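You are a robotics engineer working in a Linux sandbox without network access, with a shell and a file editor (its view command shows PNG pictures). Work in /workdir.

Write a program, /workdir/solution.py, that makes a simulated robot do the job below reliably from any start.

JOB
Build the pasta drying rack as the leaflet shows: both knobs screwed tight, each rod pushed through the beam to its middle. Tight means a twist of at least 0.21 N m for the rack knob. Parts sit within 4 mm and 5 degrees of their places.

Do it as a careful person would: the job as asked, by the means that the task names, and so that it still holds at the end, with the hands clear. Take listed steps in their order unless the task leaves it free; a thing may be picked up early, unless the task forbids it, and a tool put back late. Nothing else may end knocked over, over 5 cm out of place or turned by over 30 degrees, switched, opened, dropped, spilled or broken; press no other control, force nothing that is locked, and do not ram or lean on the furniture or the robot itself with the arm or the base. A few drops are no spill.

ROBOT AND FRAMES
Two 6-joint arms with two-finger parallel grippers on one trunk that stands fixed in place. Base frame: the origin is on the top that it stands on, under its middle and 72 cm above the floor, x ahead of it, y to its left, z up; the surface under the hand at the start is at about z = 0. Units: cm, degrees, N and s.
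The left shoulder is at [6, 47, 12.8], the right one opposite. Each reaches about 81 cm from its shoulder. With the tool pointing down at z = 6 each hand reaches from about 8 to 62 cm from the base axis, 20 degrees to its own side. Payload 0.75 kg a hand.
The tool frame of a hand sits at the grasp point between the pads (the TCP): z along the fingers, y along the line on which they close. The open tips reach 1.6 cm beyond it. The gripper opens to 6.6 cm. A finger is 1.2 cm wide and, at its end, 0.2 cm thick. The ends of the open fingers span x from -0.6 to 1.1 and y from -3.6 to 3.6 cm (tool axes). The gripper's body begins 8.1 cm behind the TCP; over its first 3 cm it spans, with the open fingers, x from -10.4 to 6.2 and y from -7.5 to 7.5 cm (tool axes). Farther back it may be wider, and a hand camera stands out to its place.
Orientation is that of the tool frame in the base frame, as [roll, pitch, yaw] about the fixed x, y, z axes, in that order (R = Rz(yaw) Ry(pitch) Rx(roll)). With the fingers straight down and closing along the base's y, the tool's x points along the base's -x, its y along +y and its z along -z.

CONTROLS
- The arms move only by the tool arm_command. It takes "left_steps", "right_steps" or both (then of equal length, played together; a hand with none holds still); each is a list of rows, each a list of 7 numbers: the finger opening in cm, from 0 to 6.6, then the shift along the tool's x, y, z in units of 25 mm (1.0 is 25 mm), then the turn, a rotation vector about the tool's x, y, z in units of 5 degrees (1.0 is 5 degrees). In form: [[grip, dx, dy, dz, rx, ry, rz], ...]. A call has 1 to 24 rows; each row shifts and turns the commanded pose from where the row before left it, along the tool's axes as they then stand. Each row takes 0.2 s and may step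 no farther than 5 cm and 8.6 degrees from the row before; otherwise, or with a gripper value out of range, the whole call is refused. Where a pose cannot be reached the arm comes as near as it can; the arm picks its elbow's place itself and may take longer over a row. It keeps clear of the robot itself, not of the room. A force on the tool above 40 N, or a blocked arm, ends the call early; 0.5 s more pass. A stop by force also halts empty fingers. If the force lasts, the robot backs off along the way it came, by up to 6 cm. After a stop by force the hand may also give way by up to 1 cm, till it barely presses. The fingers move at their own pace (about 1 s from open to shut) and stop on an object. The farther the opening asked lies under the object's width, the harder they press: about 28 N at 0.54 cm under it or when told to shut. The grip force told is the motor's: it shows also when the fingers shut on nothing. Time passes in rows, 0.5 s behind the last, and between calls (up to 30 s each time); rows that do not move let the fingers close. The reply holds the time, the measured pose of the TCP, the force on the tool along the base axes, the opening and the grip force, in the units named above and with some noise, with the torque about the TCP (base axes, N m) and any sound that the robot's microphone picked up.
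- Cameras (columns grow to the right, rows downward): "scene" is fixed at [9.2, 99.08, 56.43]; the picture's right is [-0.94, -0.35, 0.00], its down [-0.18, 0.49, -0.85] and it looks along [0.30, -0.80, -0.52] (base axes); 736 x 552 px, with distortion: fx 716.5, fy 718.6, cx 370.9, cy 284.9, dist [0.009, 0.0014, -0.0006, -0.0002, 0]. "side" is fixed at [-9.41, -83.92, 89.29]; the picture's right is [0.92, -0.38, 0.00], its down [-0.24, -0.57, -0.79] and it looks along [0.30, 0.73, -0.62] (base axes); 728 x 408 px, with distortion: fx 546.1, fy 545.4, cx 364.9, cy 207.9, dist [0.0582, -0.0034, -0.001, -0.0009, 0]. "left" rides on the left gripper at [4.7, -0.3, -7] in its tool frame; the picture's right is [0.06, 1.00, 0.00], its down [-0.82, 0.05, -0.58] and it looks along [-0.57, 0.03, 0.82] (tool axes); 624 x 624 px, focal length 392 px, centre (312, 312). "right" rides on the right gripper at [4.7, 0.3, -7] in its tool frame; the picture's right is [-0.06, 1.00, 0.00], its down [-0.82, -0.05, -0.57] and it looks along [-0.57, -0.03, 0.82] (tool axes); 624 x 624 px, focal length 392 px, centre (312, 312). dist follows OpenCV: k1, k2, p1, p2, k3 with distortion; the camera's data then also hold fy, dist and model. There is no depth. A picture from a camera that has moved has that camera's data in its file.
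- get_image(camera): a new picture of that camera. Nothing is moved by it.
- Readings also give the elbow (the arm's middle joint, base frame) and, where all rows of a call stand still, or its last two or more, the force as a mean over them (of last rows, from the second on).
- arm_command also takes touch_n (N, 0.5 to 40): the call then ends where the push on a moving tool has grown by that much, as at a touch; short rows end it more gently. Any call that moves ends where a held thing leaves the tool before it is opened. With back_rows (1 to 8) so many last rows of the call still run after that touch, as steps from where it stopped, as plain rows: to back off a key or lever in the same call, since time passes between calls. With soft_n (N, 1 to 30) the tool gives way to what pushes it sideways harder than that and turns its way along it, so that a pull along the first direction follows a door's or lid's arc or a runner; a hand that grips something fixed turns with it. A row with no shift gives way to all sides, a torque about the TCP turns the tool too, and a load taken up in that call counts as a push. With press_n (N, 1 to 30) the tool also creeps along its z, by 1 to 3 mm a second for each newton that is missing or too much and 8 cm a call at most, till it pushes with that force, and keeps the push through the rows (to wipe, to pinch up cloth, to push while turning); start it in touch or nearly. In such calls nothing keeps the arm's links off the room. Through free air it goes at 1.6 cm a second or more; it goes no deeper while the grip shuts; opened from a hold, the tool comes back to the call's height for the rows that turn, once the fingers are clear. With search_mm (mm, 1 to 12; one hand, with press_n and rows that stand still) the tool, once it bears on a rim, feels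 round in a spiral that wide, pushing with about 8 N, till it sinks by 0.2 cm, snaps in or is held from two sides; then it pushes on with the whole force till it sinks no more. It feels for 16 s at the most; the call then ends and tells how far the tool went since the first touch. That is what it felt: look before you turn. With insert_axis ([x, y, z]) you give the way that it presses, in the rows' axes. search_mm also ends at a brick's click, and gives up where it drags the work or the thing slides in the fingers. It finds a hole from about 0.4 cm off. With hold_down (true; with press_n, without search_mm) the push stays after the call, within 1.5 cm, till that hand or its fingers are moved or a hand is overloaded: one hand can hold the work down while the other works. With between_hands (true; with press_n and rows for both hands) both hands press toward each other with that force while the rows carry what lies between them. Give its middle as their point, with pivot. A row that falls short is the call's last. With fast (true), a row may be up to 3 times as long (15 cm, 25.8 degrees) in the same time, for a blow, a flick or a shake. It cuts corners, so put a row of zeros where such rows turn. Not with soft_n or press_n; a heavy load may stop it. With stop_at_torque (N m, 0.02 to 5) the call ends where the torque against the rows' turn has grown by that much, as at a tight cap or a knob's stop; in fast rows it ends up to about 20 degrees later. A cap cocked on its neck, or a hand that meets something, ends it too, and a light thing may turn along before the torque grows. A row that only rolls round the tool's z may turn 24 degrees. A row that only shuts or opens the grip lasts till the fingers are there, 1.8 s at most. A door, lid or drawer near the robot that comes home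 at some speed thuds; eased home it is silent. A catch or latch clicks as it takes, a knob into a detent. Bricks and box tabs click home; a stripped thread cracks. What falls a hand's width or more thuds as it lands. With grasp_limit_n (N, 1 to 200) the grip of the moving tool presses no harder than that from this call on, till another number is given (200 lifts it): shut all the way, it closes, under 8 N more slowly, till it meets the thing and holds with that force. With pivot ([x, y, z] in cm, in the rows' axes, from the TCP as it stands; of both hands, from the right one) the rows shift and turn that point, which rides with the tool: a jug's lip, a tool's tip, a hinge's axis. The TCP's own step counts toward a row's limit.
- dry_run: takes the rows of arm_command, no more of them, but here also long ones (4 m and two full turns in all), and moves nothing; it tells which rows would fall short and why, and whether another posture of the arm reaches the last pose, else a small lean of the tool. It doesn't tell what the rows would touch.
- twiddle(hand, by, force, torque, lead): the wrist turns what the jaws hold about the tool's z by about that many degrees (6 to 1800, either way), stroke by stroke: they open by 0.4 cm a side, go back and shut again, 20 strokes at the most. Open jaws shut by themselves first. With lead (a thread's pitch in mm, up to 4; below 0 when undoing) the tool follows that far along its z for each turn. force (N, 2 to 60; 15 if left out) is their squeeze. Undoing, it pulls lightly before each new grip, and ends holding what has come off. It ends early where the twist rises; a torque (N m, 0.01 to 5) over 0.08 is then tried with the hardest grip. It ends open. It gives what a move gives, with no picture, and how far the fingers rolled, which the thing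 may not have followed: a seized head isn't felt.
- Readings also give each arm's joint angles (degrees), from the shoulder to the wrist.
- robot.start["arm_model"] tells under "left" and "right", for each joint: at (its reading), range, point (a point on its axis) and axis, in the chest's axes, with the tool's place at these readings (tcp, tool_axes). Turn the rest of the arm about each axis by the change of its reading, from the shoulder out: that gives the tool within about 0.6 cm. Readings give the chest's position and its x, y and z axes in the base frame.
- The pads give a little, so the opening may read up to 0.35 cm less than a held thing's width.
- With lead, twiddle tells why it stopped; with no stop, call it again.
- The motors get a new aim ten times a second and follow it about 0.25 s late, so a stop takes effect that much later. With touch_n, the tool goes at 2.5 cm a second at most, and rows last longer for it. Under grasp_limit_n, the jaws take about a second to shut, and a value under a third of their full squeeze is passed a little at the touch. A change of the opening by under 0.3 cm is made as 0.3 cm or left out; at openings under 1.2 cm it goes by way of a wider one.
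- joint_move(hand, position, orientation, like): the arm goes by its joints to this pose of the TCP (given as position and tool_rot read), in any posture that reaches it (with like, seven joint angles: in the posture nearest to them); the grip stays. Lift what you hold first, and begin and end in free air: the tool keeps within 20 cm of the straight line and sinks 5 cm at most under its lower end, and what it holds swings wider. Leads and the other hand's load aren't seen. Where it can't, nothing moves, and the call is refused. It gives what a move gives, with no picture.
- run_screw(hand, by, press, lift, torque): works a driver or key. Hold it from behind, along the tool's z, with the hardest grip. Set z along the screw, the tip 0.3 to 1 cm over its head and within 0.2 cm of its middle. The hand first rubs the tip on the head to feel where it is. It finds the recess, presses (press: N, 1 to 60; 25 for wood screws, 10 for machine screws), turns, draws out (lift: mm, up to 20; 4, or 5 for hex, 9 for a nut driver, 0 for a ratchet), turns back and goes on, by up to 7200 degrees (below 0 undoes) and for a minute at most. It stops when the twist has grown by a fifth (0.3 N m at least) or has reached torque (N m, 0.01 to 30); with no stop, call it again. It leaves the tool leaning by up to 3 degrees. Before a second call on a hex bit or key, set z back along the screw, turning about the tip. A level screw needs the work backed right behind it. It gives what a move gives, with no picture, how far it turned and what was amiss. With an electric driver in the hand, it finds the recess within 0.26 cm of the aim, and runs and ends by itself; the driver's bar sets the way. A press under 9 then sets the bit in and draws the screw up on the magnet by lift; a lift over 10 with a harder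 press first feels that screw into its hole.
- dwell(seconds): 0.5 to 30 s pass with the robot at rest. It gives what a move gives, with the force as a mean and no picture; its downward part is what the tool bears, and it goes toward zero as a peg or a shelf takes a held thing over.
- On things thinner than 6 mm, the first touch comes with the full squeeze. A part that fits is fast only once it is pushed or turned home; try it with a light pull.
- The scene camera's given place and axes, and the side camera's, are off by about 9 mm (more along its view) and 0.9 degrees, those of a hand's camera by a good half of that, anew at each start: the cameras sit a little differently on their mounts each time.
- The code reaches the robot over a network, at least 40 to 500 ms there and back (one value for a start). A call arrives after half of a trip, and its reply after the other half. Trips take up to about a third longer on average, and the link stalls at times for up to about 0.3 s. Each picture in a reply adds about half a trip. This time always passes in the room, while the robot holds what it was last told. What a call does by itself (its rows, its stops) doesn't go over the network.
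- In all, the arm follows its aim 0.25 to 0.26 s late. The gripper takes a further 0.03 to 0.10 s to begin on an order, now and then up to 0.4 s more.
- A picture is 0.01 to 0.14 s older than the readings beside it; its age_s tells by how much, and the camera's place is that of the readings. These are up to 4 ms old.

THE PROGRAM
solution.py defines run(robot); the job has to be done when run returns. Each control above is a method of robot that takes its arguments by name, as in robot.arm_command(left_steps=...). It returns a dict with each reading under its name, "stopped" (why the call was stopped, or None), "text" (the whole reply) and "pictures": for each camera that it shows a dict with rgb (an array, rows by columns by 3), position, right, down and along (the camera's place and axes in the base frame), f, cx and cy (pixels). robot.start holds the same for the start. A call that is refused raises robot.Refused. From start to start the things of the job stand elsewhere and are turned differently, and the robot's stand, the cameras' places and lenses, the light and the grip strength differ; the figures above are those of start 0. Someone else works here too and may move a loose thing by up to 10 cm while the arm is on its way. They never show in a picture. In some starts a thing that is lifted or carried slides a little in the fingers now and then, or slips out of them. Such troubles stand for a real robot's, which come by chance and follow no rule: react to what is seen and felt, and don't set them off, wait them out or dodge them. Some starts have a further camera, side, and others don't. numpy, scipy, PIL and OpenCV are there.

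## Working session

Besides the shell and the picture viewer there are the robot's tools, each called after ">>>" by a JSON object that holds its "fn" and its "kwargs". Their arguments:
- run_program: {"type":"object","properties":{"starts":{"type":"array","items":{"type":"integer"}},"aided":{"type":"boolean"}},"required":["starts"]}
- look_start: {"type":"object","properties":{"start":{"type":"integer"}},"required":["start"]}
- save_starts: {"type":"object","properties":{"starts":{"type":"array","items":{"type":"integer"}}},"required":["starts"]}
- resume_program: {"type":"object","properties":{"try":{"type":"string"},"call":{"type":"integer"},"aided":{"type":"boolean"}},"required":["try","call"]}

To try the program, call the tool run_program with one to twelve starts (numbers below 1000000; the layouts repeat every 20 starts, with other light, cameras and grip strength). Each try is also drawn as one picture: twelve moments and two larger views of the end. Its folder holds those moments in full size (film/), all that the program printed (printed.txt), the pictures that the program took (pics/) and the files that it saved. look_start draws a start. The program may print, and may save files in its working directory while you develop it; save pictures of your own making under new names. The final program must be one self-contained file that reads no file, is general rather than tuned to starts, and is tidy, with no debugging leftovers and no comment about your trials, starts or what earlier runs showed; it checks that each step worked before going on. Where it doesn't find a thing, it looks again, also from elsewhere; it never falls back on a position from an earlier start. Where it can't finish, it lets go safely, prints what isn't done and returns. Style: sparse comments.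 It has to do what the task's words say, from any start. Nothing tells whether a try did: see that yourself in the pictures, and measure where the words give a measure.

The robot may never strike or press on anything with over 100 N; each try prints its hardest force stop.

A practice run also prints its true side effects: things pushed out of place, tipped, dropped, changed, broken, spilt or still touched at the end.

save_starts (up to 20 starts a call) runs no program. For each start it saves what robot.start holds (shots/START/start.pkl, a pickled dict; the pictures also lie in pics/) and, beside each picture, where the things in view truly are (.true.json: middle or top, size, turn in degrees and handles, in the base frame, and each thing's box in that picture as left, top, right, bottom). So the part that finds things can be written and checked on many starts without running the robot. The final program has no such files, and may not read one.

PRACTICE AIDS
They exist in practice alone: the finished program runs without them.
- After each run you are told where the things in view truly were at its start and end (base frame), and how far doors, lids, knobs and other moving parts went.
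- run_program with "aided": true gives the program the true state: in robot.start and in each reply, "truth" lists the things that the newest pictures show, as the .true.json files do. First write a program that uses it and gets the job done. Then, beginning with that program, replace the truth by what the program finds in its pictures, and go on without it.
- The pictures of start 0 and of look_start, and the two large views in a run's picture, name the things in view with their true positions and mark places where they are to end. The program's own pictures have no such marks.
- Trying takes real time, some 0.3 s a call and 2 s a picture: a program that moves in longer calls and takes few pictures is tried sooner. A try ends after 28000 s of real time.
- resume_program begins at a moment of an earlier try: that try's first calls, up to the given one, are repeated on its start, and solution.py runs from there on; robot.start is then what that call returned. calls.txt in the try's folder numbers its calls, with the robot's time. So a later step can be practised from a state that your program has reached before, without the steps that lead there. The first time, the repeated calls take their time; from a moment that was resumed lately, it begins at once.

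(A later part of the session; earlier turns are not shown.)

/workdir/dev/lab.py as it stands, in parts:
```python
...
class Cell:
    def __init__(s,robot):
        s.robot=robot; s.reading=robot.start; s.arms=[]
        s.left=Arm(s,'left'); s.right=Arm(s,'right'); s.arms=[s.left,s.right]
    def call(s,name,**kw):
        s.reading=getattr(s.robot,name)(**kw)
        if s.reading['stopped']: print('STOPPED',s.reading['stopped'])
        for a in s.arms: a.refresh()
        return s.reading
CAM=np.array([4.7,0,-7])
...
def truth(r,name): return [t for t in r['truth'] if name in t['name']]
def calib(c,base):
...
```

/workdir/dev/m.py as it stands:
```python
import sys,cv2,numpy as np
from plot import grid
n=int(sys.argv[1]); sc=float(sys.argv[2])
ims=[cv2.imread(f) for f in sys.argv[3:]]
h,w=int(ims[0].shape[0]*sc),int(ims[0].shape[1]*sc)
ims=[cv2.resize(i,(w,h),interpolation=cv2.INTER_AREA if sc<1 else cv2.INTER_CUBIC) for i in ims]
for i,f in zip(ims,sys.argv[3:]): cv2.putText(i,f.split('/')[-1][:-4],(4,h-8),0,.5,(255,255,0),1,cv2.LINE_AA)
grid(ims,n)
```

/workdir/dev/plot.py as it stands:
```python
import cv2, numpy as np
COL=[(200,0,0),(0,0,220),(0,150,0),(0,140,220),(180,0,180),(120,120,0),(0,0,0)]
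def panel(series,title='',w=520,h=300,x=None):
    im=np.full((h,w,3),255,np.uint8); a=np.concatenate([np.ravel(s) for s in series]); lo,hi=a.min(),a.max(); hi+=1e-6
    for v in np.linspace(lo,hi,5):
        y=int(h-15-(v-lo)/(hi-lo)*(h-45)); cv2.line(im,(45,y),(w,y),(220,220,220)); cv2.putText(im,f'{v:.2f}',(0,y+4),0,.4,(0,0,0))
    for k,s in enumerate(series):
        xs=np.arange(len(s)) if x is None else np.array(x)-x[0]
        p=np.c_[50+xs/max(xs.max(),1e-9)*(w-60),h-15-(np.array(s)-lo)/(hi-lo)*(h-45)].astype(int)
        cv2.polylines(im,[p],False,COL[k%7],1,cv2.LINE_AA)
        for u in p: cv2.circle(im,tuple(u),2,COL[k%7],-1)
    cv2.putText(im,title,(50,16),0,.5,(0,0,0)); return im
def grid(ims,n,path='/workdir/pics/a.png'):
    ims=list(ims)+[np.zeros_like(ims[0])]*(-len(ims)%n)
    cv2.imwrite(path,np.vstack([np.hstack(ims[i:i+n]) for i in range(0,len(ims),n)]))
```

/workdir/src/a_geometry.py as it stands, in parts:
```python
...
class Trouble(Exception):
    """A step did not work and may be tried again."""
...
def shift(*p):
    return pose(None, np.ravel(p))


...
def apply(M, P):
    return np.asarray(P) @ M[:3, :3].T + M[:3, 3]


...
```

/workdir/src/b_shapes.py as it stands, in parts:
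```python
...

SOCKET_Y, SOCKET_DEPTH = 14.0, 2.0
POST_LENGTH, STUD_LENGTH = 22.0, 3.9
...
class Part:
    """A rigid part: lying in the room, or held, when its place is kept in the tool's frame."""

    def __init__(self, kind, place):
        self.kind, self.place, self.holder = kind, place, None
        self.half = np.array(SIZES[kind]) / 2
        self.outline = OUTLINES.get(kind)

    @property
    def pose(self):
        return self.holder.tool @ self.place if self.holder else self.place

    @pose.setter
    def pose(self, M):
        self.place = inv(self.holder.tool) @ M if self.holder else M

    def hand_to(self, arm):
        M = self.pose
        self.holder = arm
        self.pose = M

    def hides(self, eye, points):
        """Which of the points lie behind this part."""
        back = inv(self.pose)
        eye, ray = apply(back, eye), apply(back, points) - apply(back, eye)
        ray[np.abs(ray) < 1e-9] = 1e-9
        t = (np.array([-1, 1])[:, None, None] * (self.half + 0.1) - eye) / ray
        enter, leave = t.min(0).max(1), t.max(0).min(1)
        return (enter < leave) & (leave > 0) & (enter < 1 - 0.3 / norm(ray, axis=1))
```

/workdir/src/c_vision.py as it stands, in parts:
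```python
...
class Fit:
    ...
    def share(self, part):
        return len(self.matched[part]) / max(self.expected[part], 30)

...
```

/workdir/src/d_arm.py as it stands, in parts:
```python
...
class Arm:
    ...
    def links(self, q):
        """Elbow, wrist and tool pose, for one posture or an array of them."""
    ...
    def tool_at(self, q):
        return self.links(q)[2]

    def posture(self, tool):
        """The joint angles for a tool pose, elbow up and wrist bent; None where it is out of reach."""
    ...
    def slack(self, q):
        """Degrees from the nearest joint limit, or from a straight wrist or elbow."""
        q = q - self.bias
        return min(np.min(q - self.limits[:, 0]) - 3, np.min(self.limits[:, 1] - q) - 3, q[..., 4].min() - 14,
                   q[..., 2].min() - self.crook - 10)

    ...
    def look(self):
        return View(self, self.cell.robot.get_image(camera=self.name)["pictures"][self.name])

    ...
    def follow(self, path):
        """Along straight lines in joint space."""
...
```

>>> {"fn": "run_program", "kwargs": {"starts": [0], "aided": true}}

```text
start 0: the program ran to its end; ended at 119 s after 101 calls; force stops 0; side effects: none; picture: runs/007_start0/film.png
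truly, at the start (base frame, cm): drying rack base middle [34.4, 22.9, 1.3], turned -83.0 degrees; drilled beam middle [48.3, 23.4, 1.4], turned -91.0 degrees; rack post middle [39.4, 53.5, 1.1], turned -108.0 degrees; rack post middle [35.2, 44.5, 1.1], turned -93.0 degrees; drying rod middle [36.2, -1.1, 1.7], turned -94.0 degrees; drying rod middle [35.2, -5.0, 1.7], turned -94.0 degrees; drying rod middle [35.4, -9.1, 1.7], turned -94.0 degrees; drying rod middle [35.5, -13.1, 1.7], turned -94.0 degrees; drying rod middle [34.5, -17.0, 1.7], turned -94.0 degrees; drying rod middle [34.4, -21.0, 1.7], turned -94.0 degrees; drying rod middle [33.5, -25.0, 1.7], turned -94.0 degrees; rack knob middle [17.8, 19.3, 1.2], turned 52.0 degrees; rack knob middle [14.2, 33.3, 1.2], turned 30.0 degrees; rod rest middle [35.0, -13.1, 1.0], turned -94.0 degrees; press barrel middle [32.0, -34.5, 4.8], turned -90.0 degrees; bronze pasta die middle [23.5, -34.0, 0.8], turned 0.0 degrees
truly, at the end (base frame, cm): drying rack base middle [34.4, 22.9, 1.3], turned -83.0 degrees; drilled beam middle [48.3, 23.4, 1.4], turned -91.0 degrees; rack post middle [32.6, 36.8, 13.5], turned -173.0 degrees; rack post middle [34.7, 20.8, 3.7], turned -173.0 degrees; drying rod middle [36.2, -1.1, 1.7], turned -94.0 degrees; drying rod middle [35.2, -5.0, 1.7], turned -94.0 degrees; drying rod middle [35.4, -9.1, 1.7], turned -94.0 degrees; drying rod middle [35.5, -13.1, 1.7], turned -94.0 degrees; drying rod middle [34.5, -17.0, 1.7], turned -94.0 degrees; drying rod middle [34.4, -21.0, 1.7], turned -94.0 degrees; drying rod middle [33.5, -25.0, 1.7], turned -94.0 degrees; rack knob middle [17.8, 19.3, 1.2], turned 52.0 degrees; rack knob middle [14.2, 33.3, 1.2], turned 30.0 degrees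; rod rest middle [35.0, -13.1, 1.0], turned -94.0 degrees; press barrel middle [32.0, -34.5, 4.8], turned -90.0 degrees; bronze pasta die middle [23.5, -34.0, 0.8], turned 0.0 degrees
0.31] [ 1.22 -3.54  0.79] F [-1.2  2.2 15.5]
fit 0.9523809523809523 [0.05 0.02 0.09 0.07 0.49 1.4 ] [   2.51   -0.07    1.44   -0.42 -101.38   -0.07]
seen foot [0.34 0.11 0.33] [ 0.51 -0.3   0.92] F [-1.2  2.2 15.5]
   truth rack post [39.4, 53.5, 1.1] -108.0 90 [0.0, 2.2]
   truth rack post [36.3, 8.8, 15.5] -172.0 1 [2.6, 28.5]
   truth drying rack base [34.4, 22.9, 1.3] -83.0 0 [0.0, 2.6]
   truth rack post [39.4, 53.5, 1.1] -108.0 90 [0.0, 2.2]
   truth rack post [35.3, 15.8, 12.7] -172.0 35 [1.4, 24.0]
   truth drying rack base [34.4, 22.9, 1.3] -83.0 0 [0.0, 2.6]
released foot [0.67 1.11 0.35] [ 2.83 -0.97  0.18] F [ 3.2 -2.4 -2.7]
post 0.8962264150943396 [0.02 0.05 0.08 0.1  0.1  0.1 ] [38.41 53.95  1.1 ]
False
at grasp tcp [41.31 53.07  1.96] F [ 1.7 -0.4  0. ] tq [-0.03, 0.05, 0.02] w 5.0 0.1 []
shut tcp [41.33 53.13  1.96] F [5.2 1.1 2.1] tq [0.08, 0.33, 0.03] w 2.13 27.6 []
in hand [   2.7    -0.12    1.61    0.27 -104.93    0.14]
fit 1.0 [0.04 0.02 0.07 0.05 0.39 1.3 ] [   2.65   -0.07    1.65    0.17 -104.87   -0.05]
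fit 0.9838709677419355 [0.04 0.02 0.08 0.05 0.43 1.41] [   2.62   -0.08    1.89    0.24 -107.6     0.17]
fit 0.8253968253968254 [0.06 0.02 0.08 0.07 0.6  1.34] [   2.59   -0.02    1.88    0.12 -107.43    0.44]
above foot [-0.08  0.13  0.56] [ 0.17 -0.13 -0.19] F [-0.2  0.1 -1.1]
   truth rack post [32.8, 36.9, 16.1] -173.0 0 [3.1, 29.0]
   truth rack post [34.7, 20.8, 3.7] -173.0 90 [2.6, 4.8]
   truth drying rack base [34.4, 22.9, 1.3] -83.0 0 [0.0, 2.6]
0 foot [-0.05  0.2   0.35] [ 0.53  0.13 -0.16] F [0.  0.5 0.2]
1 foot [0.01 0.04 0.  ] [ 0.61  0.03 -0.32] F [ 0.9 -0.5  1.3]
2 foot [ 0.09  0.12 -0.17] [ 0.27 -0.32  0.02] F [-2.   1.2  7.2]
3 foot [ 0.25  0.16 -0.19] [ 0.25 -0.83  0.19] F [-1.1  2.5 14.2]
4 foot [ 0.46  0.29 -0.18] [ 0.27 -1.53  0.46] F [-2.6  3.4 21.1]
5 foot [ 0.62  0.42 -0.19] [ 0.34 -1.94  0.72] F [-3.8  2.4 25.2]
fit 0.8852459016393442 [0.06 0.02 0.09 0.08 0.57 1.4 ] [   2.69   -0.09    1.77   -1.38 -105.13   -0.95]
seen foot [ 0.05  0.   -0.26] [-1.41  0.35  1.03] F [-3.8  2.4 25.2]
   truth rack post [33.1, 36.7, 15.3] -172.0 2 [2.3, 28.3]
   truth rack post [34.7, 20.8, 3.7] -173.0 90 [2.6, 4.8]
   truth drying rack base [34.4, 22.9, 1.3] -83.0 0 [0.0, 2.6]
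   truth rack post [32.6, 36.8, 13.5] -173.0 0 [0.5, 26.4]
   truth rack post [34.7, 20.8, 3.7] -173.0 90 [2.6, 4.8]
   truth drying rack base [34.4, 22.9, 1.3] -83.0 0 [0.0, 2.6]
released foot [-0.4   0.31 -2.03] [0.77 1.56 0.35] F [-2.4 -1.7 -0.7]
```

```bash
cd /workdir; head -22 runs/007_start0/printed.txt; python3 dev/m.py 4 0.75 runs/007_start0/[a-d]0.png runs/007_start0/[a-d]1.png
```

```text
post 0.9619047619047619 [0.02 0.05 0.08 0.1  0.1  0.1 ] [33.98 44.45  1.1 ]
True
at grasp tcp [36.99 44.31  1.94] F [ 1.2  0.  -1.3] tq [-0.05, 0.15, 0.0] w 5.0 0.0 []
shut tcp [37.   44.31  1.96] F [ 1.3  0.  -1. ] tq [-0.01, -0.06, 0.03] w 2.13 28.0 []
in hand [   2.7    -0.04    1.61    0.15 -105.03   -0.06]
fit 0.9516129032258065 [0.04 0.02 0.08 0.06 0.45 1.37] [   2.57   -0.06    1.67    0.08 -104.87    0.19]
fit 0.9838709677419355 [0.04 0.02 0.08 0.05 0.41 1.37] [   2.63   -0.07    1.66    0.11 -105.04    0.21]
fit 0.8870967741935484 [0.05 0.02 0.08 0.06 0.49 1.34] [   2.53   -0.01    1.57    0.18 -104.62    0.47]
above foot [-0.12  0.15  0.34] [-0.02  0.37  0.22] F [ 1.5  0.9 -3.3]
   truth rack post [39.4, 53.5, 1.1] -108.0 90 [0.0, 2.2]
   truth rack post [36.4, 9.1, 15.6] -173.0 0 [2.7, 28.6]
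   truth drying rack base [34.4, 22.9, 1.3] -83.0 0 [0.0, 2.6]
0 foot [0.09 0.39 0.59] [ 0.8  -0.11  0.28] F [-0.3  0.7 -1.1]
1 foot [0.27 0.58 0.75] [ 1.29 -0.58  0.38] F [ 1.2 -0.9 -0.2]
2 foot [0.17 0.22 0.36] [ 1.47 -0.69  0.3 ] F [0.3 0.1 0.5]
3 foot [0.26 0.13 0.32] [ 1.59 -0.92  0.15] F [ 1.  -0.4  0.9]
4 foot [0.34 0.1  0.3 ] [ 1.3  -1.45  0.45] F [-1.   1.8  5.8]
5 foot [0.51 0.16 0.26] [ 1.12 -2.01  0.63] F [-0.8  1.7  7.9]
6 foot [0.7  0.23 0.26] [ 0.96 -2.57  0.9 ] F [-1.3  1.7 10.6]
7 foot [0.87 0.27 0.27] [ 1.06 -3.1   0.76] F [-1.5  1.  13. ]
8 foot [1.08 0.31 0.31] [ 1.22 -3.54  0.79] F [-1.2  2.2 15.5]
fit 0.9523809523809523 [0.05 0.02 0.09 0.07 0.49 1.4 ] [   2.51   -0.07    1.44   -0.42 -101.38   -0.07]
```

View /workdir/pics/a.png

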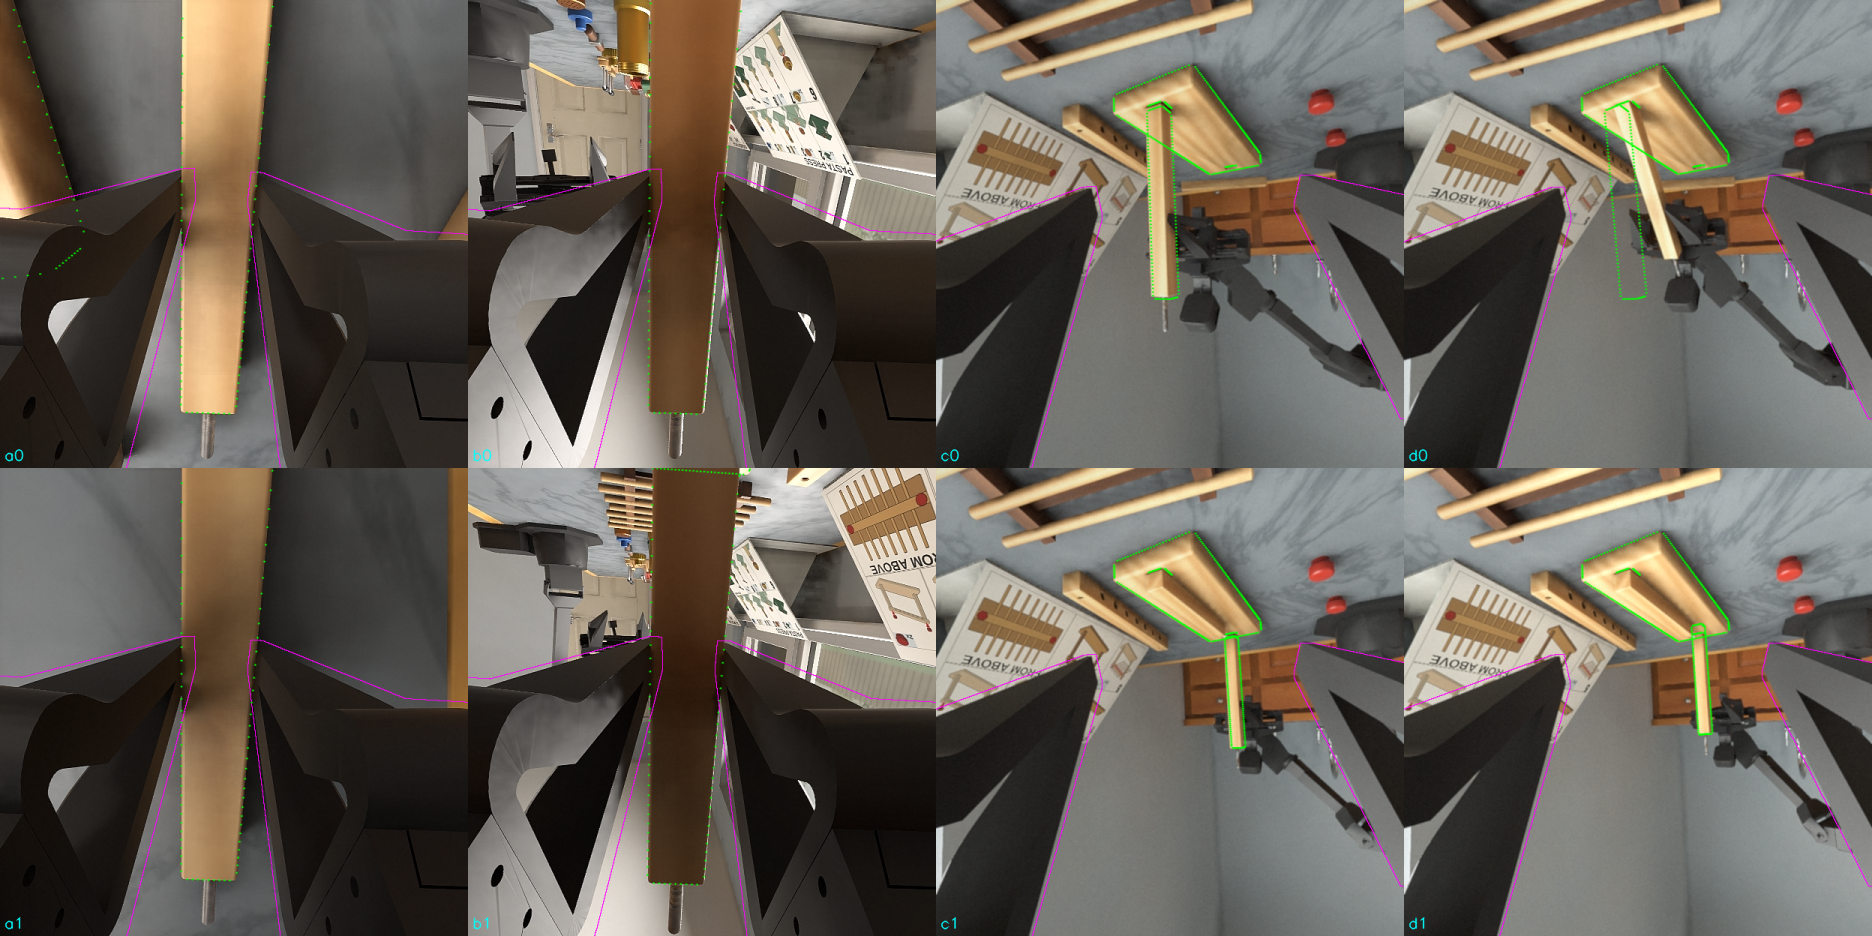

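```bash
cd /workdir; cat > src/d_planning.py <<'EOF'


# Keeping clear. Arms and loads are balls (x, y, z, radius); everything else is boxes.

FINGER_BALLS = np.array([[0.0, 0.1, 1.35, 0.25], [0.6, 0.1, 1.35, 0.25], [-0.2, 0.4, 0.3, 0.4], [0.7, 0.4, 0.3, 0.4],
                         [-0.5, 0.9, -1.3, 0.8], [0.7, 0.9, -1.3, 0.8], [-0.9, 1.6, -3.3, 1.3], [0.8, 1.6, -3.3, 1.3],
                         [-0.9, 2.0, -5.3, 1.5], [0.8, 2.0, -5.3, 1.5]])
HAND_BALLS = np.array([[0, y, -7.4, 1.9] for y in (-6, -3, 0, 3, 6)] +
                      [[0, 0, -10.5, 3.7], [0, 0, -14, 3.4], [0, 0, -17, 3.3],
                       [-8.2, 0, -11.6, 3.1], [-4.8, 0, -11.6, 2.2], [5.0, 0, -7.8, 1.6]])


def box_distance(M, half, balls):
    d = np.abs(apply(inv(M), balls[..., :3])) - half
    return norm(np.maximum(d, 0), axis=-1) + np.minimum(d.max(-1), 0) - balls[..., 3]


def ball_distance(a, b):
    return (norm(a[..., :, None, :3] - b[..., None, :, :3], axis=-1) - a[..., :, None, 3] - b[..., None, :, 3]).min((-1, -2))


def part_balls(part):
    k = np.argmax(part.half)
    radius = np.sort(part.half)[1] * (1.0 if part.kind in ("rod", "knob") else 1.3)
    reach = part.half[k] - radius
    along = np.linspace(-reach, reach + STUD_LENGTH * (part.kind == "post"), int(reach) + 1)
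    return np.c_[np.outer(along, np.eye(3)[k]), np.full(len(along), radius)]


def moved(M, balls):
    centres = np.einsum("...ij,nj->...ni", M[..., :3, :3], balls[:, :3]) + M[..., None, :3, 3]
    return np.concatenate([centres, np.broadcast_to(balls[:, 3:], centres.shape[:-1] + (1,))], -1)


def hand_balls(opening):
    finger = FINGER_BALLS + [0, opening / 2, 0, 0]
    return np.vstack([finger, finger * [1, -1, 1, 1], HAND_BALLS])


def link_balls(a, b):
    centres = a[..., None, :] + np.linspace(0, 1, 7)[:, None] * (b - a)[..., None, :]
    return np.concatenate([centres, np.full(centres.shape[:-1] + (1,), 3.4)], -1)


class Room:
    """What is known to stand on the table, and ways for the arms between it."""

    def __init__(self, arms):
        self.arms, self.parts, self.fixtures = arms, [], {}
        self.random = np.random.default_rng(0)
        self.fixtures["mast"] = (shift(-2, 0, 30), np.array([6, 4.5, 30]))
        for arm in arms:
            self.fixtures[arm.name] = (shift(arm.shoulder * [1, 1, 0]), np.array([7, 7, 9]))

    def load(self, arm):
        return [part for part in self.parts if part.holder is arm]

    def balls(self, arm, q, opening=None, skip=()):
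        elbow, wrist, tool = arm.links(q)
        hand = [hand_balls(arm.width if opening is None else opening)]
        hand += [moved(part.place, part_balls(part)) for part in self.load(arm) if part not in skip]
        return moved(tool, np.vstack(hand)), link_balls(elbow, wrist), link_balls(arm.shoulder + 0 * elbow, elbow)

    def clearance(self, arm, q, opening=None, skip=(), table=True):
        """The least gap around the arm and its load, for one posture or an array of them."""
        hand, fore, upper = self.balls(arm, q, opening, skip)
        body = np.concatenate([hand, fore], -2)
        boxes = [box for name, box in self.fixtures.items() if name not in skip]
        boxes += [part.box for part in self.parts if part.holder is None and part not in skip]
        gaps = [box_distance(M, half, body).min(-1) for M, half in boxes] + [ball_distance(hand, upper)]
        if table:
            gaps.append((body[..., 2] - body[..., 3]).min(-1))
        for other in self.arms:
            if other is not arm and other not in skip:
                gaps.append(ball_distance(body, np.vstack(self.balls(other, other.joints, None, skip))) - 1)
        return np.min(gaps, 0)

    def route(self, arm, goal, skip=(), margin=2.5):
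        """Postures that lead to the goal in straight, clear legs."""
        start = arm.joints
        ends = [(q, self.clearance(arm, q, skip=skip)) for q in (start, goal)]

        def clear(a, b):
            qs = np.linspace(a, b, int(np.abs(b - a).max() / 2) + 2)
            need = np.min([gap - 0.3 + 0.1 * np.abs(qs - q).max(1) for q, gap in ends], 0)
            return np.all(self.clearance(arm, qs, skip=skip) > np.minimum(need, margin))

        if clear(start, goal):
            return [goal]
        trees, best = [[[start]], [[goal]]], []
        for k in range(900):
            spread = np.array([1, 1, 1, 1.5, 1.2, 1.5]) * min(10 + k / 5, 40)
            via = start + self.random.random() * (goal - start) + self.random.normal(size=6) * spread
            if arm.slack(via) < 3 or self.clearance(arm, via, skip=skip) < margin:
                continue
            legs = [next((path + [via] for path in sorted(tree, key=lambda p: norm(p[-1] - via) + 30 * len(p))[:3]
                          if clear(path[-1], via)), None) for tree in trees]
            if all(legs):
                best.append(legs[0] + legs[1][-2::-1])
                if len(best) == 5:
                    break
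            else:
                for tree, leg in zip(trees, legs):
                    tree += [leg] if leg else []
        if not best:
            raise Trouble(f"no clear way for the {arm.name} arm")
        return min(best, key=lambda path: norm(np.diff(path, axis=0), axis=1).sum())[1:]

    def travel(self, arm, tool, skip=()):
        goal = arm.posture(tool)
        if goal is None:
            raise Trouble(f"the {arm.name} arm cannot reach {tool[:3, 3].round()}")
        stopped = arm.follow(self.route(arm, goal, skip))
        if stopped:
            raise Trouble(f"the {arm.name} arm was stopped: {stopped}")
EOF
python3 - <<'EOF'
p='/workdir/src/b_shapes.py'; s=open(p).read()
s=s.replace('''    def hand_to(self''','''    @property
    def box(self):
        stud = Z * STUD_LENGTH / 2 * (self.kind == "post")
        return self.pose @ shift(stud), self.half + stud

    def hand_to(self''').replace("14.0, 2.0","14.0, 2.1")
open(p,'w').write(s)
p='/workdir/dev/lab.py'; s=open(p).read()
s=s.replace("s.arms=[s.left,s.right]","s.arms=[s.left,s.right]; s.room=Room(s.arms); s.room.fixtures['leaflet']=(pose(rot(-45*Y),[50,0,0])@shift(0,0,-30),np.array([60,100,30]))")
open(p,'w').write(s)
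EOF
cat > solution.py <<'EOF'
import sys; sys.path.insert(0,'/workdir/dev')
from lab import *
def run(robot):
    c=Cell(robot); t=truth(robot.start,'rack base')[0]; L,R=c.arms
    base=Part('base',pose(rot(Z*((t['yaw']+180)%180-90)),t['centre'])); true=base.pose
    c.right.follow([c.right.posture(pose(DOWN,[28,-20,22]))])
    calib(c,base)
    c.room.fixtures['stuff']=(shift(35,10,0),np.array([25,60,3])); c.room.fixtures['press']=(shift(35,-55,0),np.array([20,26,13]))
    rng=np.random.default_rng(1); log=[]
    for arm,other,park in ((R,L,[28,50,28]),(L,R,[28,-30,28])):
        c.room.travel(other,pose(DOWN,park))
        Q=[]
        while len(Q)<24:
            Rm=Rotation.random(random_state=rng).as_matrix(); d=Rm@rot(-12*Y)@Z
            if d[2]>-0.3 or (len(Q)%3 and Rm[2,2]<-0.6): continue
            tool=pose(Rm,base.pose[:3,3]+rng.uniform(-6,6)*Y-d*rng.uniform(20,32)-Rm@CAM); q=arm.posture(tool)
            if q is not None and arm.slack(q)>3 and c.room.clearance(arm,q)>3: Q.append(q)
        while Q:
            q=Q.pop(int(np.argmin([norm(q-arm.joints) for q in Q])))
            try: c.room.travel(arm,arm.tool_at(q))
            except Trouble as e: print(e); continue
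            c.call('dwell',seconds=0.5)
            v=arm.look(); P0=v.pose
            f=Fit([v],{base:FIXED},camera=(1,1,1,3,3,3),reaches=(12,8,5,3,3))
            log.append(dict(arm=arm.name,joints=v.joints,read=v.read_pose,seen=inv(base.pose)@v.pose,cov=f.covariance[v],share=f.share(base),n=len(f.matched[base]),pred=inv(base.pose)@P0,force=arm.force,miss=arm.joints-q,rgb=v.rgb))
    pickle.dump((log,true,robot.start),open('log.pkl','wb'))
EOF
```

```text
(no output)
```

>>> {"fn": "run_program", "kwargs": {"starts": [0,3,5], "aided": true}}

```text
start 0: the program ran to its end; ended at 300 s after 188 calls; force stops 0; side effects: none; picture: runs/008_start0/film.png
truly, at the start (base frame, cm): drying rack base middle [34.4, 22.9, 1.3], turned -83.0 degrees; drilled beam middle [48.3, 23.4, 1.4], turned -91.0 degrees; rack post middle [39.4, 53.5, 1.1], turned -108.0 degrees; rack post middle [35.2, 44.5, 1.1], turned -93.0 degrees; drying rod middle [36.2, -1.1, 1.7], turned -94.0 degrees; drying rod middle [35.2, -5.0, 1.7], turned -94.0 degrees; drying rod middle [35.4, -9.1, 1.7], turned -94.0 degrees; drying rod middle [35.5, -13.1, 1.7], turned -94.0 degrees; drying rod middle [34.5, -17.0, 1.7], turned -94.0 degrees; drying rod middle [34.4, -21.0, 1.7], turned -94.0 degrees; drying rod middle [33.5, -25.0, 1.7], turned -94.0 degrees; rack knob middle [17.8, 19.3, 1.2], turned 52.0 degrees; rack knob middle [14.2, 33.3, 1.2], turned 30.0 degrees; rod rest middle [35.0, -13.1, 1.0], turned -94.0 degrees; press barrel middle [32.0, -34.5, 4.8], turned -90.0 degrees; bronze pasta die middle [23.5, -34.0, 0.8], turned 0.0 degrees
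truly, at the end (base frame, cm): drying rack base middle [34.4, 22.9, 1.3], turned -83.0 degrees; drilled beam middle [48.3, 23.4, 1.4], turned -91.0 degrees; rack post middle [39.4, 53.5, 1.1], turned -108.0 degrees; rack post middle [35.2, 44.5, 1.1], turned -93.0 degrees; drying rod middle [36.2, -1.1, 1.7], turned -94.0 degrees; drying rod middle [35.2, -5.0, 1.7], turned -94.0 degrees; drying rod middle [35.4, -9.1, 1.7], turned -94.0 degrees; drying rod middle [35.5, -13.1, 1.7], turned -94.0 degrees; drying rod middle [34.5, -17.0, 1.7], turned -94.0 degrees; drying rod middle [34.4, -21.0, 1.7], turned -94.0 degrees; drying rod middle [33.5, -25.0, 1.7], turned -94.0 degrees; rack knob middle [17.8, 19.3, 1.2], turned 52.0 degrees; rack knob middle [14.2, 33.3, 1.2], turned 30.0 degrees; press barrel middle [32.0, -34.5, 4.8], turned -90.0 degrees; bronze pasta die middle [23.5, -34.0, 0.8], turned 0.0 degrees; pasta dough middle [42.0, -34.0, 3.5], turned 0.0 degrees
left share 1.00 [ 0.07 -0.24 -0.84 -2.62  0.19 -2.01] [0.17 0.18 0.08 0.33 0.21 0.12]
left share 1.00 [ 0.64 -0.21 -0.42  0.31 -1.31 -0.38] [0.18 0.08 0.03 0.16 0.25 0.11]
left share 1.00 [0.03 0.4  0.15 0.04 0.41 0.08] [0.3  0.33 0.1  0.58 0.51 0.19]
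left share 1.00 [-0.05  0.07  0.03  0.15 -0.09  0.01] [0.33 0.21 0.15 0.29 0.39 0.55]
left share 1.00 [-0.09  0.02  0.01  0.03  0.04  0.05] [0.1  0.1  0.03 0.22 0.17 0.13]
left share 1.00 [ 0.04 -0.33 -0.13 -0.9   0.07 -0.27] [0.12 0.33 0.11 0.75 0.19 0.28]
right share 0.99 [-0.23 -0.15  0.68 -1.59  0.83 -0.96] [0.16 0.2  0.06 0.34 0.26 0.1 ]
right share 0.95 [-0.48  0.24  0.38  0.13  0.16 -0.03] [0.09 0.15 0.03 0.25 0.15 0.15]
right share 0.91 [0.04 0.51 0.36 0.27 0.17 0.5 ] [0.22 0.12 0.03 0.18 0.23 0.47]
unreachable
right share 0.82 [-0.02 -0.04 -0.15 -0.18 -0.29 -0.39] [0.08 0.05 0.02 0.11 0.06 0.35]
right share 0.83 [-0.14  0.1   0.1   0.15  0.05  0.28] [0.15 0.14 0.05 0.24 0.32 0.15]
[0.71 1.09 0.99 0.7  1.13 1.74 2.24 1.8  2.03 1.27 1.82]
left [-0.8  -0.18  0.17  1.43 -2.46 -2.33] [ 0.45  0.37 -0.67  0.19  0.09 -0.09]
right [ 0.37 -0.06  0.18 -1.6  -1.16 -0.37] [-0.76 -0.13  0.15  0.43 -0.18 -0.09]
base [35.07 22.76  1.3   0.    0.    7.01]

start 3: the program ran to its end; ended at 271 s after 186 calls; force stops 0; side effects: none; picture: runs/008_start3/film.png
truly, at the start (base frame, cm): drying rack base middle [35.4, 11.5, 1.3], turned -93.0 degrees; drilled beam middle [45.9, 9.9, 1.4], turned -86.0 degrees; rack post middle [38.2, 43.8, 1.1], turned -99.0 degrees; rack post middle [28.4, 33.2, 1.1], turned -83.0 degrees; drying rod middle [31.2, -10.4, 1.7], turned -98.0 degrees; drying rod middle [30.0, -14.3, 1.7], turned -98.0 degrees; drying rod middle [29.9, -18.3, 1.7], turned -98.0 degrees; drying rod middle [29.8, -22.3, 1.7], turned -98.0 degrees; drying rod middle [28.5, -26.2, 1.7], turned -98.0 degrees; drying rod middle [28.2, -30.2, 1.7], turned -98.0 degrees; drying rod middle [27.1, -34.1, 1.7], turned -98.0 degrees; rack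 knob middle [12.1, 13.2, 1.2], turned 132.0 degrees; rack knob middle [24.7, 20.9, 1.2], turned 83.0 degrees; rod rest middle [29.3, -22.4, 1.0], turned -98.0 degrees; drying rack leaflet middle [63.3, 9.7, 11.8], turned -91.0 degrees; press barrel middle [32.0, -44.5, 4.8], turned -90.0 degrees
truly, at the end (base frame, cm): drying rack base middle [35.4, 11.5, 1.3], turned -93.0 degrees; drilled beam middle [45.9, 9.9, 1.4], turned -86.0 degrees; rack post middle [38.2, 43.8, 1.1], turned -99.0 degrees; rack post middle [28.4, 33.2, 1.1], turned -83.0 degrees; drying rod middle [31.2, -10.4, 1.7], turned -98.0 degrees; drying rod middle [30.0, -14.3, 1.7], turned -98.0 degrees; drying rod middle [29.9, -18.3, 1.7], turned -98.0 degrees; drying rod middle [29.8, -22.3, 1.7], turned -98.0 degrees; drying rod middle [28.5, -26.2, 1.7], turned -98.0 degrees; drying rod middle [28.2, -30.2, 1.7], turned -98.0 degrees; drying rod middle [27.1, -34.1, 1.7], turned -98.0 degrees; rack knob middle [12.1, 13.2, 1.2], turned 132.0 degrees; rack knob middle [24.7, 20.9, 1.2], turned 83.0 degrees; press barrel middle [32.0, -44.5, 4.8], turned -90.0 degrees; rod rest middle [29.3, -22.4, 1.0], turned -98.0 degrees; bronze pasta die middle [23.5, -44.0, 0.8], turned 0.0 degrees
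left share 0.99 [ 0.25 -0.38  0.22  0.51 -0.47  1.57] [0.21 0.22 0.08 0.41 0.28 0.14]
left share 0.82 [-0.56  0.35  0.77  0.62  1.74  0.63] [0.16 0.1  0.04 0.22 0.22 0.12]
unreachable
left share 0.96 [ 0.04 -0.41 -0.39 -0.23 -0.41 -0.31] [0.28 0.19 0.15 0.27 0.35 0.49]
left share 0.97 [ 0.09 -0.12 -0.02 -0.1  -0.04  0.04] [0.09 0.09 0.04 0.23 0.16 0.1 ]
unreachable
right share 1.00 [-0.95 -0.96 -0.19  0.14  0.14 -2.88] [0.09 0.18 0.07 0.33 0.15 0.13]
right share 0.84 [ 0.07 -0.18  0.04 -0.18 -0.54 -0.72] [0.1  0.16 0.04 0.27 0.14 0.3 ]
right share 0.95 [ 0.06  0.38  0.09  0.32  0.14 -0.16] [0.33 0.08 0.03 0.12 0.33 0.71]
right share 0.97 [ 0.17 -0.36 -0.13 -0.68 -0.38 -0.47] [0.2  0.15 0.05 0.26 0.28 0.28]
right share 0.85 [-0.14  0.07 -0.02  0.08  0.04  0.36] [0.07 0.04 0.02 0.08 0.06 0.27]
right share 0.81 [ 0.12 -0.2  -0.06 -0.41  0.05 -0.41] [0.07 0.13 0.04 0.24 0.18 0.19]
[1.6  1.84 0.97 1.02 1.53 1.97 2.04 2.47 1.71 2.11]
left [ 0.5   0.02 -0.09 -0.89  1.22  1.7 ] [-0.2  -0.42  0.27 -0.23  0.06  0.13]
right [ 0.08  0.58 -0.14 -0.86  0.98 -2.76] [-0.18 -0.28 -0.28  0.43 -0.01 -0.12]
base [35.06 11.51  1.3  -0.    0.   -2.94]

start 5: the program ran to its end; ended at 339 s after 186 calls; force stops 0; side effects: none; picture: runs/008_start5/film.png
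truly, at the start (base frame, cm): drying rack base middle [31.9, 17.5, 1.3], turned -94.0 degrees; drilled beam middle [43.8, 16.1, 1.4], turned 84.0 degrees; rack post middle [43.7, 48.8, 1.1], turned -100.0 degrees; rack post middle [34.2, 37.5, 1.1], turned -90.0 degrees; drying rod middle [30.9, -5.4, 1.7], turned -93.0 degrees; drying rod middle [30.0, -9.3, 1.7], turned -93.0 degrees; drying rod middle [30.3, -13.4, 1.7], turned -93.0 degrees; drying rod middle [30.5, -17.4, 1.7], turned -93.0 degrees; drying rod middle [29.7, -21.3, 1.7], turned -93.0 degrees; drying rod middle [29.7, -25.3, 1.7], turned -93.0 degrees; drying rod middle [29.0, -29.3, 1.7], turned -93.0 degrees; rack knob middle [19.3, 8.9, 1.2], turned -29.0 degrees; rack knob middle [15.5, 21.3, 1.2], turned 102.0 degrees; rod rest middle [30.0, -17.4, 1.0], turned -93.0 degrees; drying rack leaflet middle [62.8, 11.8, 11.8], turned -94.0 degrees; press barrel middle [32.0, -39.5, 4.8], turned -90.0 degrees
truly, at the end (base frame, cm): drying rack base middle [31.9, 17.5, 1.3], turned -94.0 degrees; drilled beam middle [43.8, 16.1, 1.4], turned 84.0 degrees; rack post middle [43.7, 48.8, 1.1], turned -100.0 degrees; rack post middle [34.2, 37.5, 1.1], turned -90.0 degrees; drying rod middle [30.9, -5.4, 1.7], turned -93.0 degrees; drying rod middle [30.0, -9.3, 1.7], turned -93.0 degrees; drying rod middle [30.3, -13.4, 1.7], turned -93.0 degrees; drying rod middle [30.5, -17.4, 1.7], turned -93.0 degrees; drying rod middle [29.7, -21.3, 1.7], turned -93.0 degrees; drying rod middle [29.7, -25.3, 1.7], turned -93.0 degrees; drying rod middle [29.0, -29.3, 1.7], turned -93.0 degrees; rack knob middle [19.3, 8.9, 1.2], turned -29.0 degrees; rack knob middle [15.5, 21.3, 1.2], turned 102.0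 degrees; press barrel middle [32.0, -39.5, 4.8], turned -90.0 degrees; bronze pasta die middle [23.5, -39.0, 0.8], turned 0.0 degrees; pasta dough middle [42.0, -39.0, 3.5], turned 0.0 degrees
left share 0.91 [ 0.18 -0.37  1.34  0.36 -4.46  5.2 ] [0.23 0.23 0.09 0.44 0.31 0.17]
left share 0.99 [-1.55  1.04  0.96  0.43  3.06  2.15] [0.15 0.08 0.03 0.16 0.2  0.12]
left share 0.99 [ 0.38 -0.97 -0.41 -1.1  -0.44 -0.52] [0.23 0.31 0.1  0.59 0.39 0.16]
left share 0.98 [ 0.52 -0.24 -0.23 -0.51 -0.74 -0.59] [0.28 0.2  0.14 0.29 0.35 0.49]
left share 0.99 [ 0.07  0.23  0.08  0.43 -0.12 -0.22] [0.09 0.09 0.03 0.21 0.18 0.09]
left share 1.00 [ 0.17  0.04  0.09  0.09 -0.11 -0.15] [0.31 0.61 0.36 1.42 0.79 0.78]
right share 0.91 [ 0.41 -0.02 -0.98  2.6   0.72  1.6 ] [0.13 0.24 0.08 0.4  0.2  0.2 ]
right share 0.95 [ 0.25 -0.3  -0.11  0.   -1.29 -0.13] [0.09 0.15 0.03 0.25 0.13 0.28]
right share 0.49 [ 0.24  1.39  0.75  3.32 -0.73  0.31] [0.64 0.11 0.05 0.16 0.7  1.3 ]
unreachable
right share 0.76 [ 0.    0.03 -0.04  0.13  0.01  0.24] [0.12 0.05 0.03 0.11 0.06 0.54]
right share 0.86 [-0.05  0.06  0.06  0.03  0.04  0.  ] [0.07 0.12 0.03 0.21 0.18 0.18]
[2.82 1.91 2.7  1.51 1.29 1.28 0.83 0.9  0.35 0.88]
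left [ 0.84  0.06 -0.04 -0.68  0.22  6.77] [-0.08 -0.02  1.44  0.34 -0.86 -0.26]
right [-1.41  0.21 -0.72  4.22  0.68 -1.73] [ 0.6  -0.09 -0.07  0.   -0.15 -0.23]
base [32.14 17.77  1.3   0.   -0.   -3.51]
```

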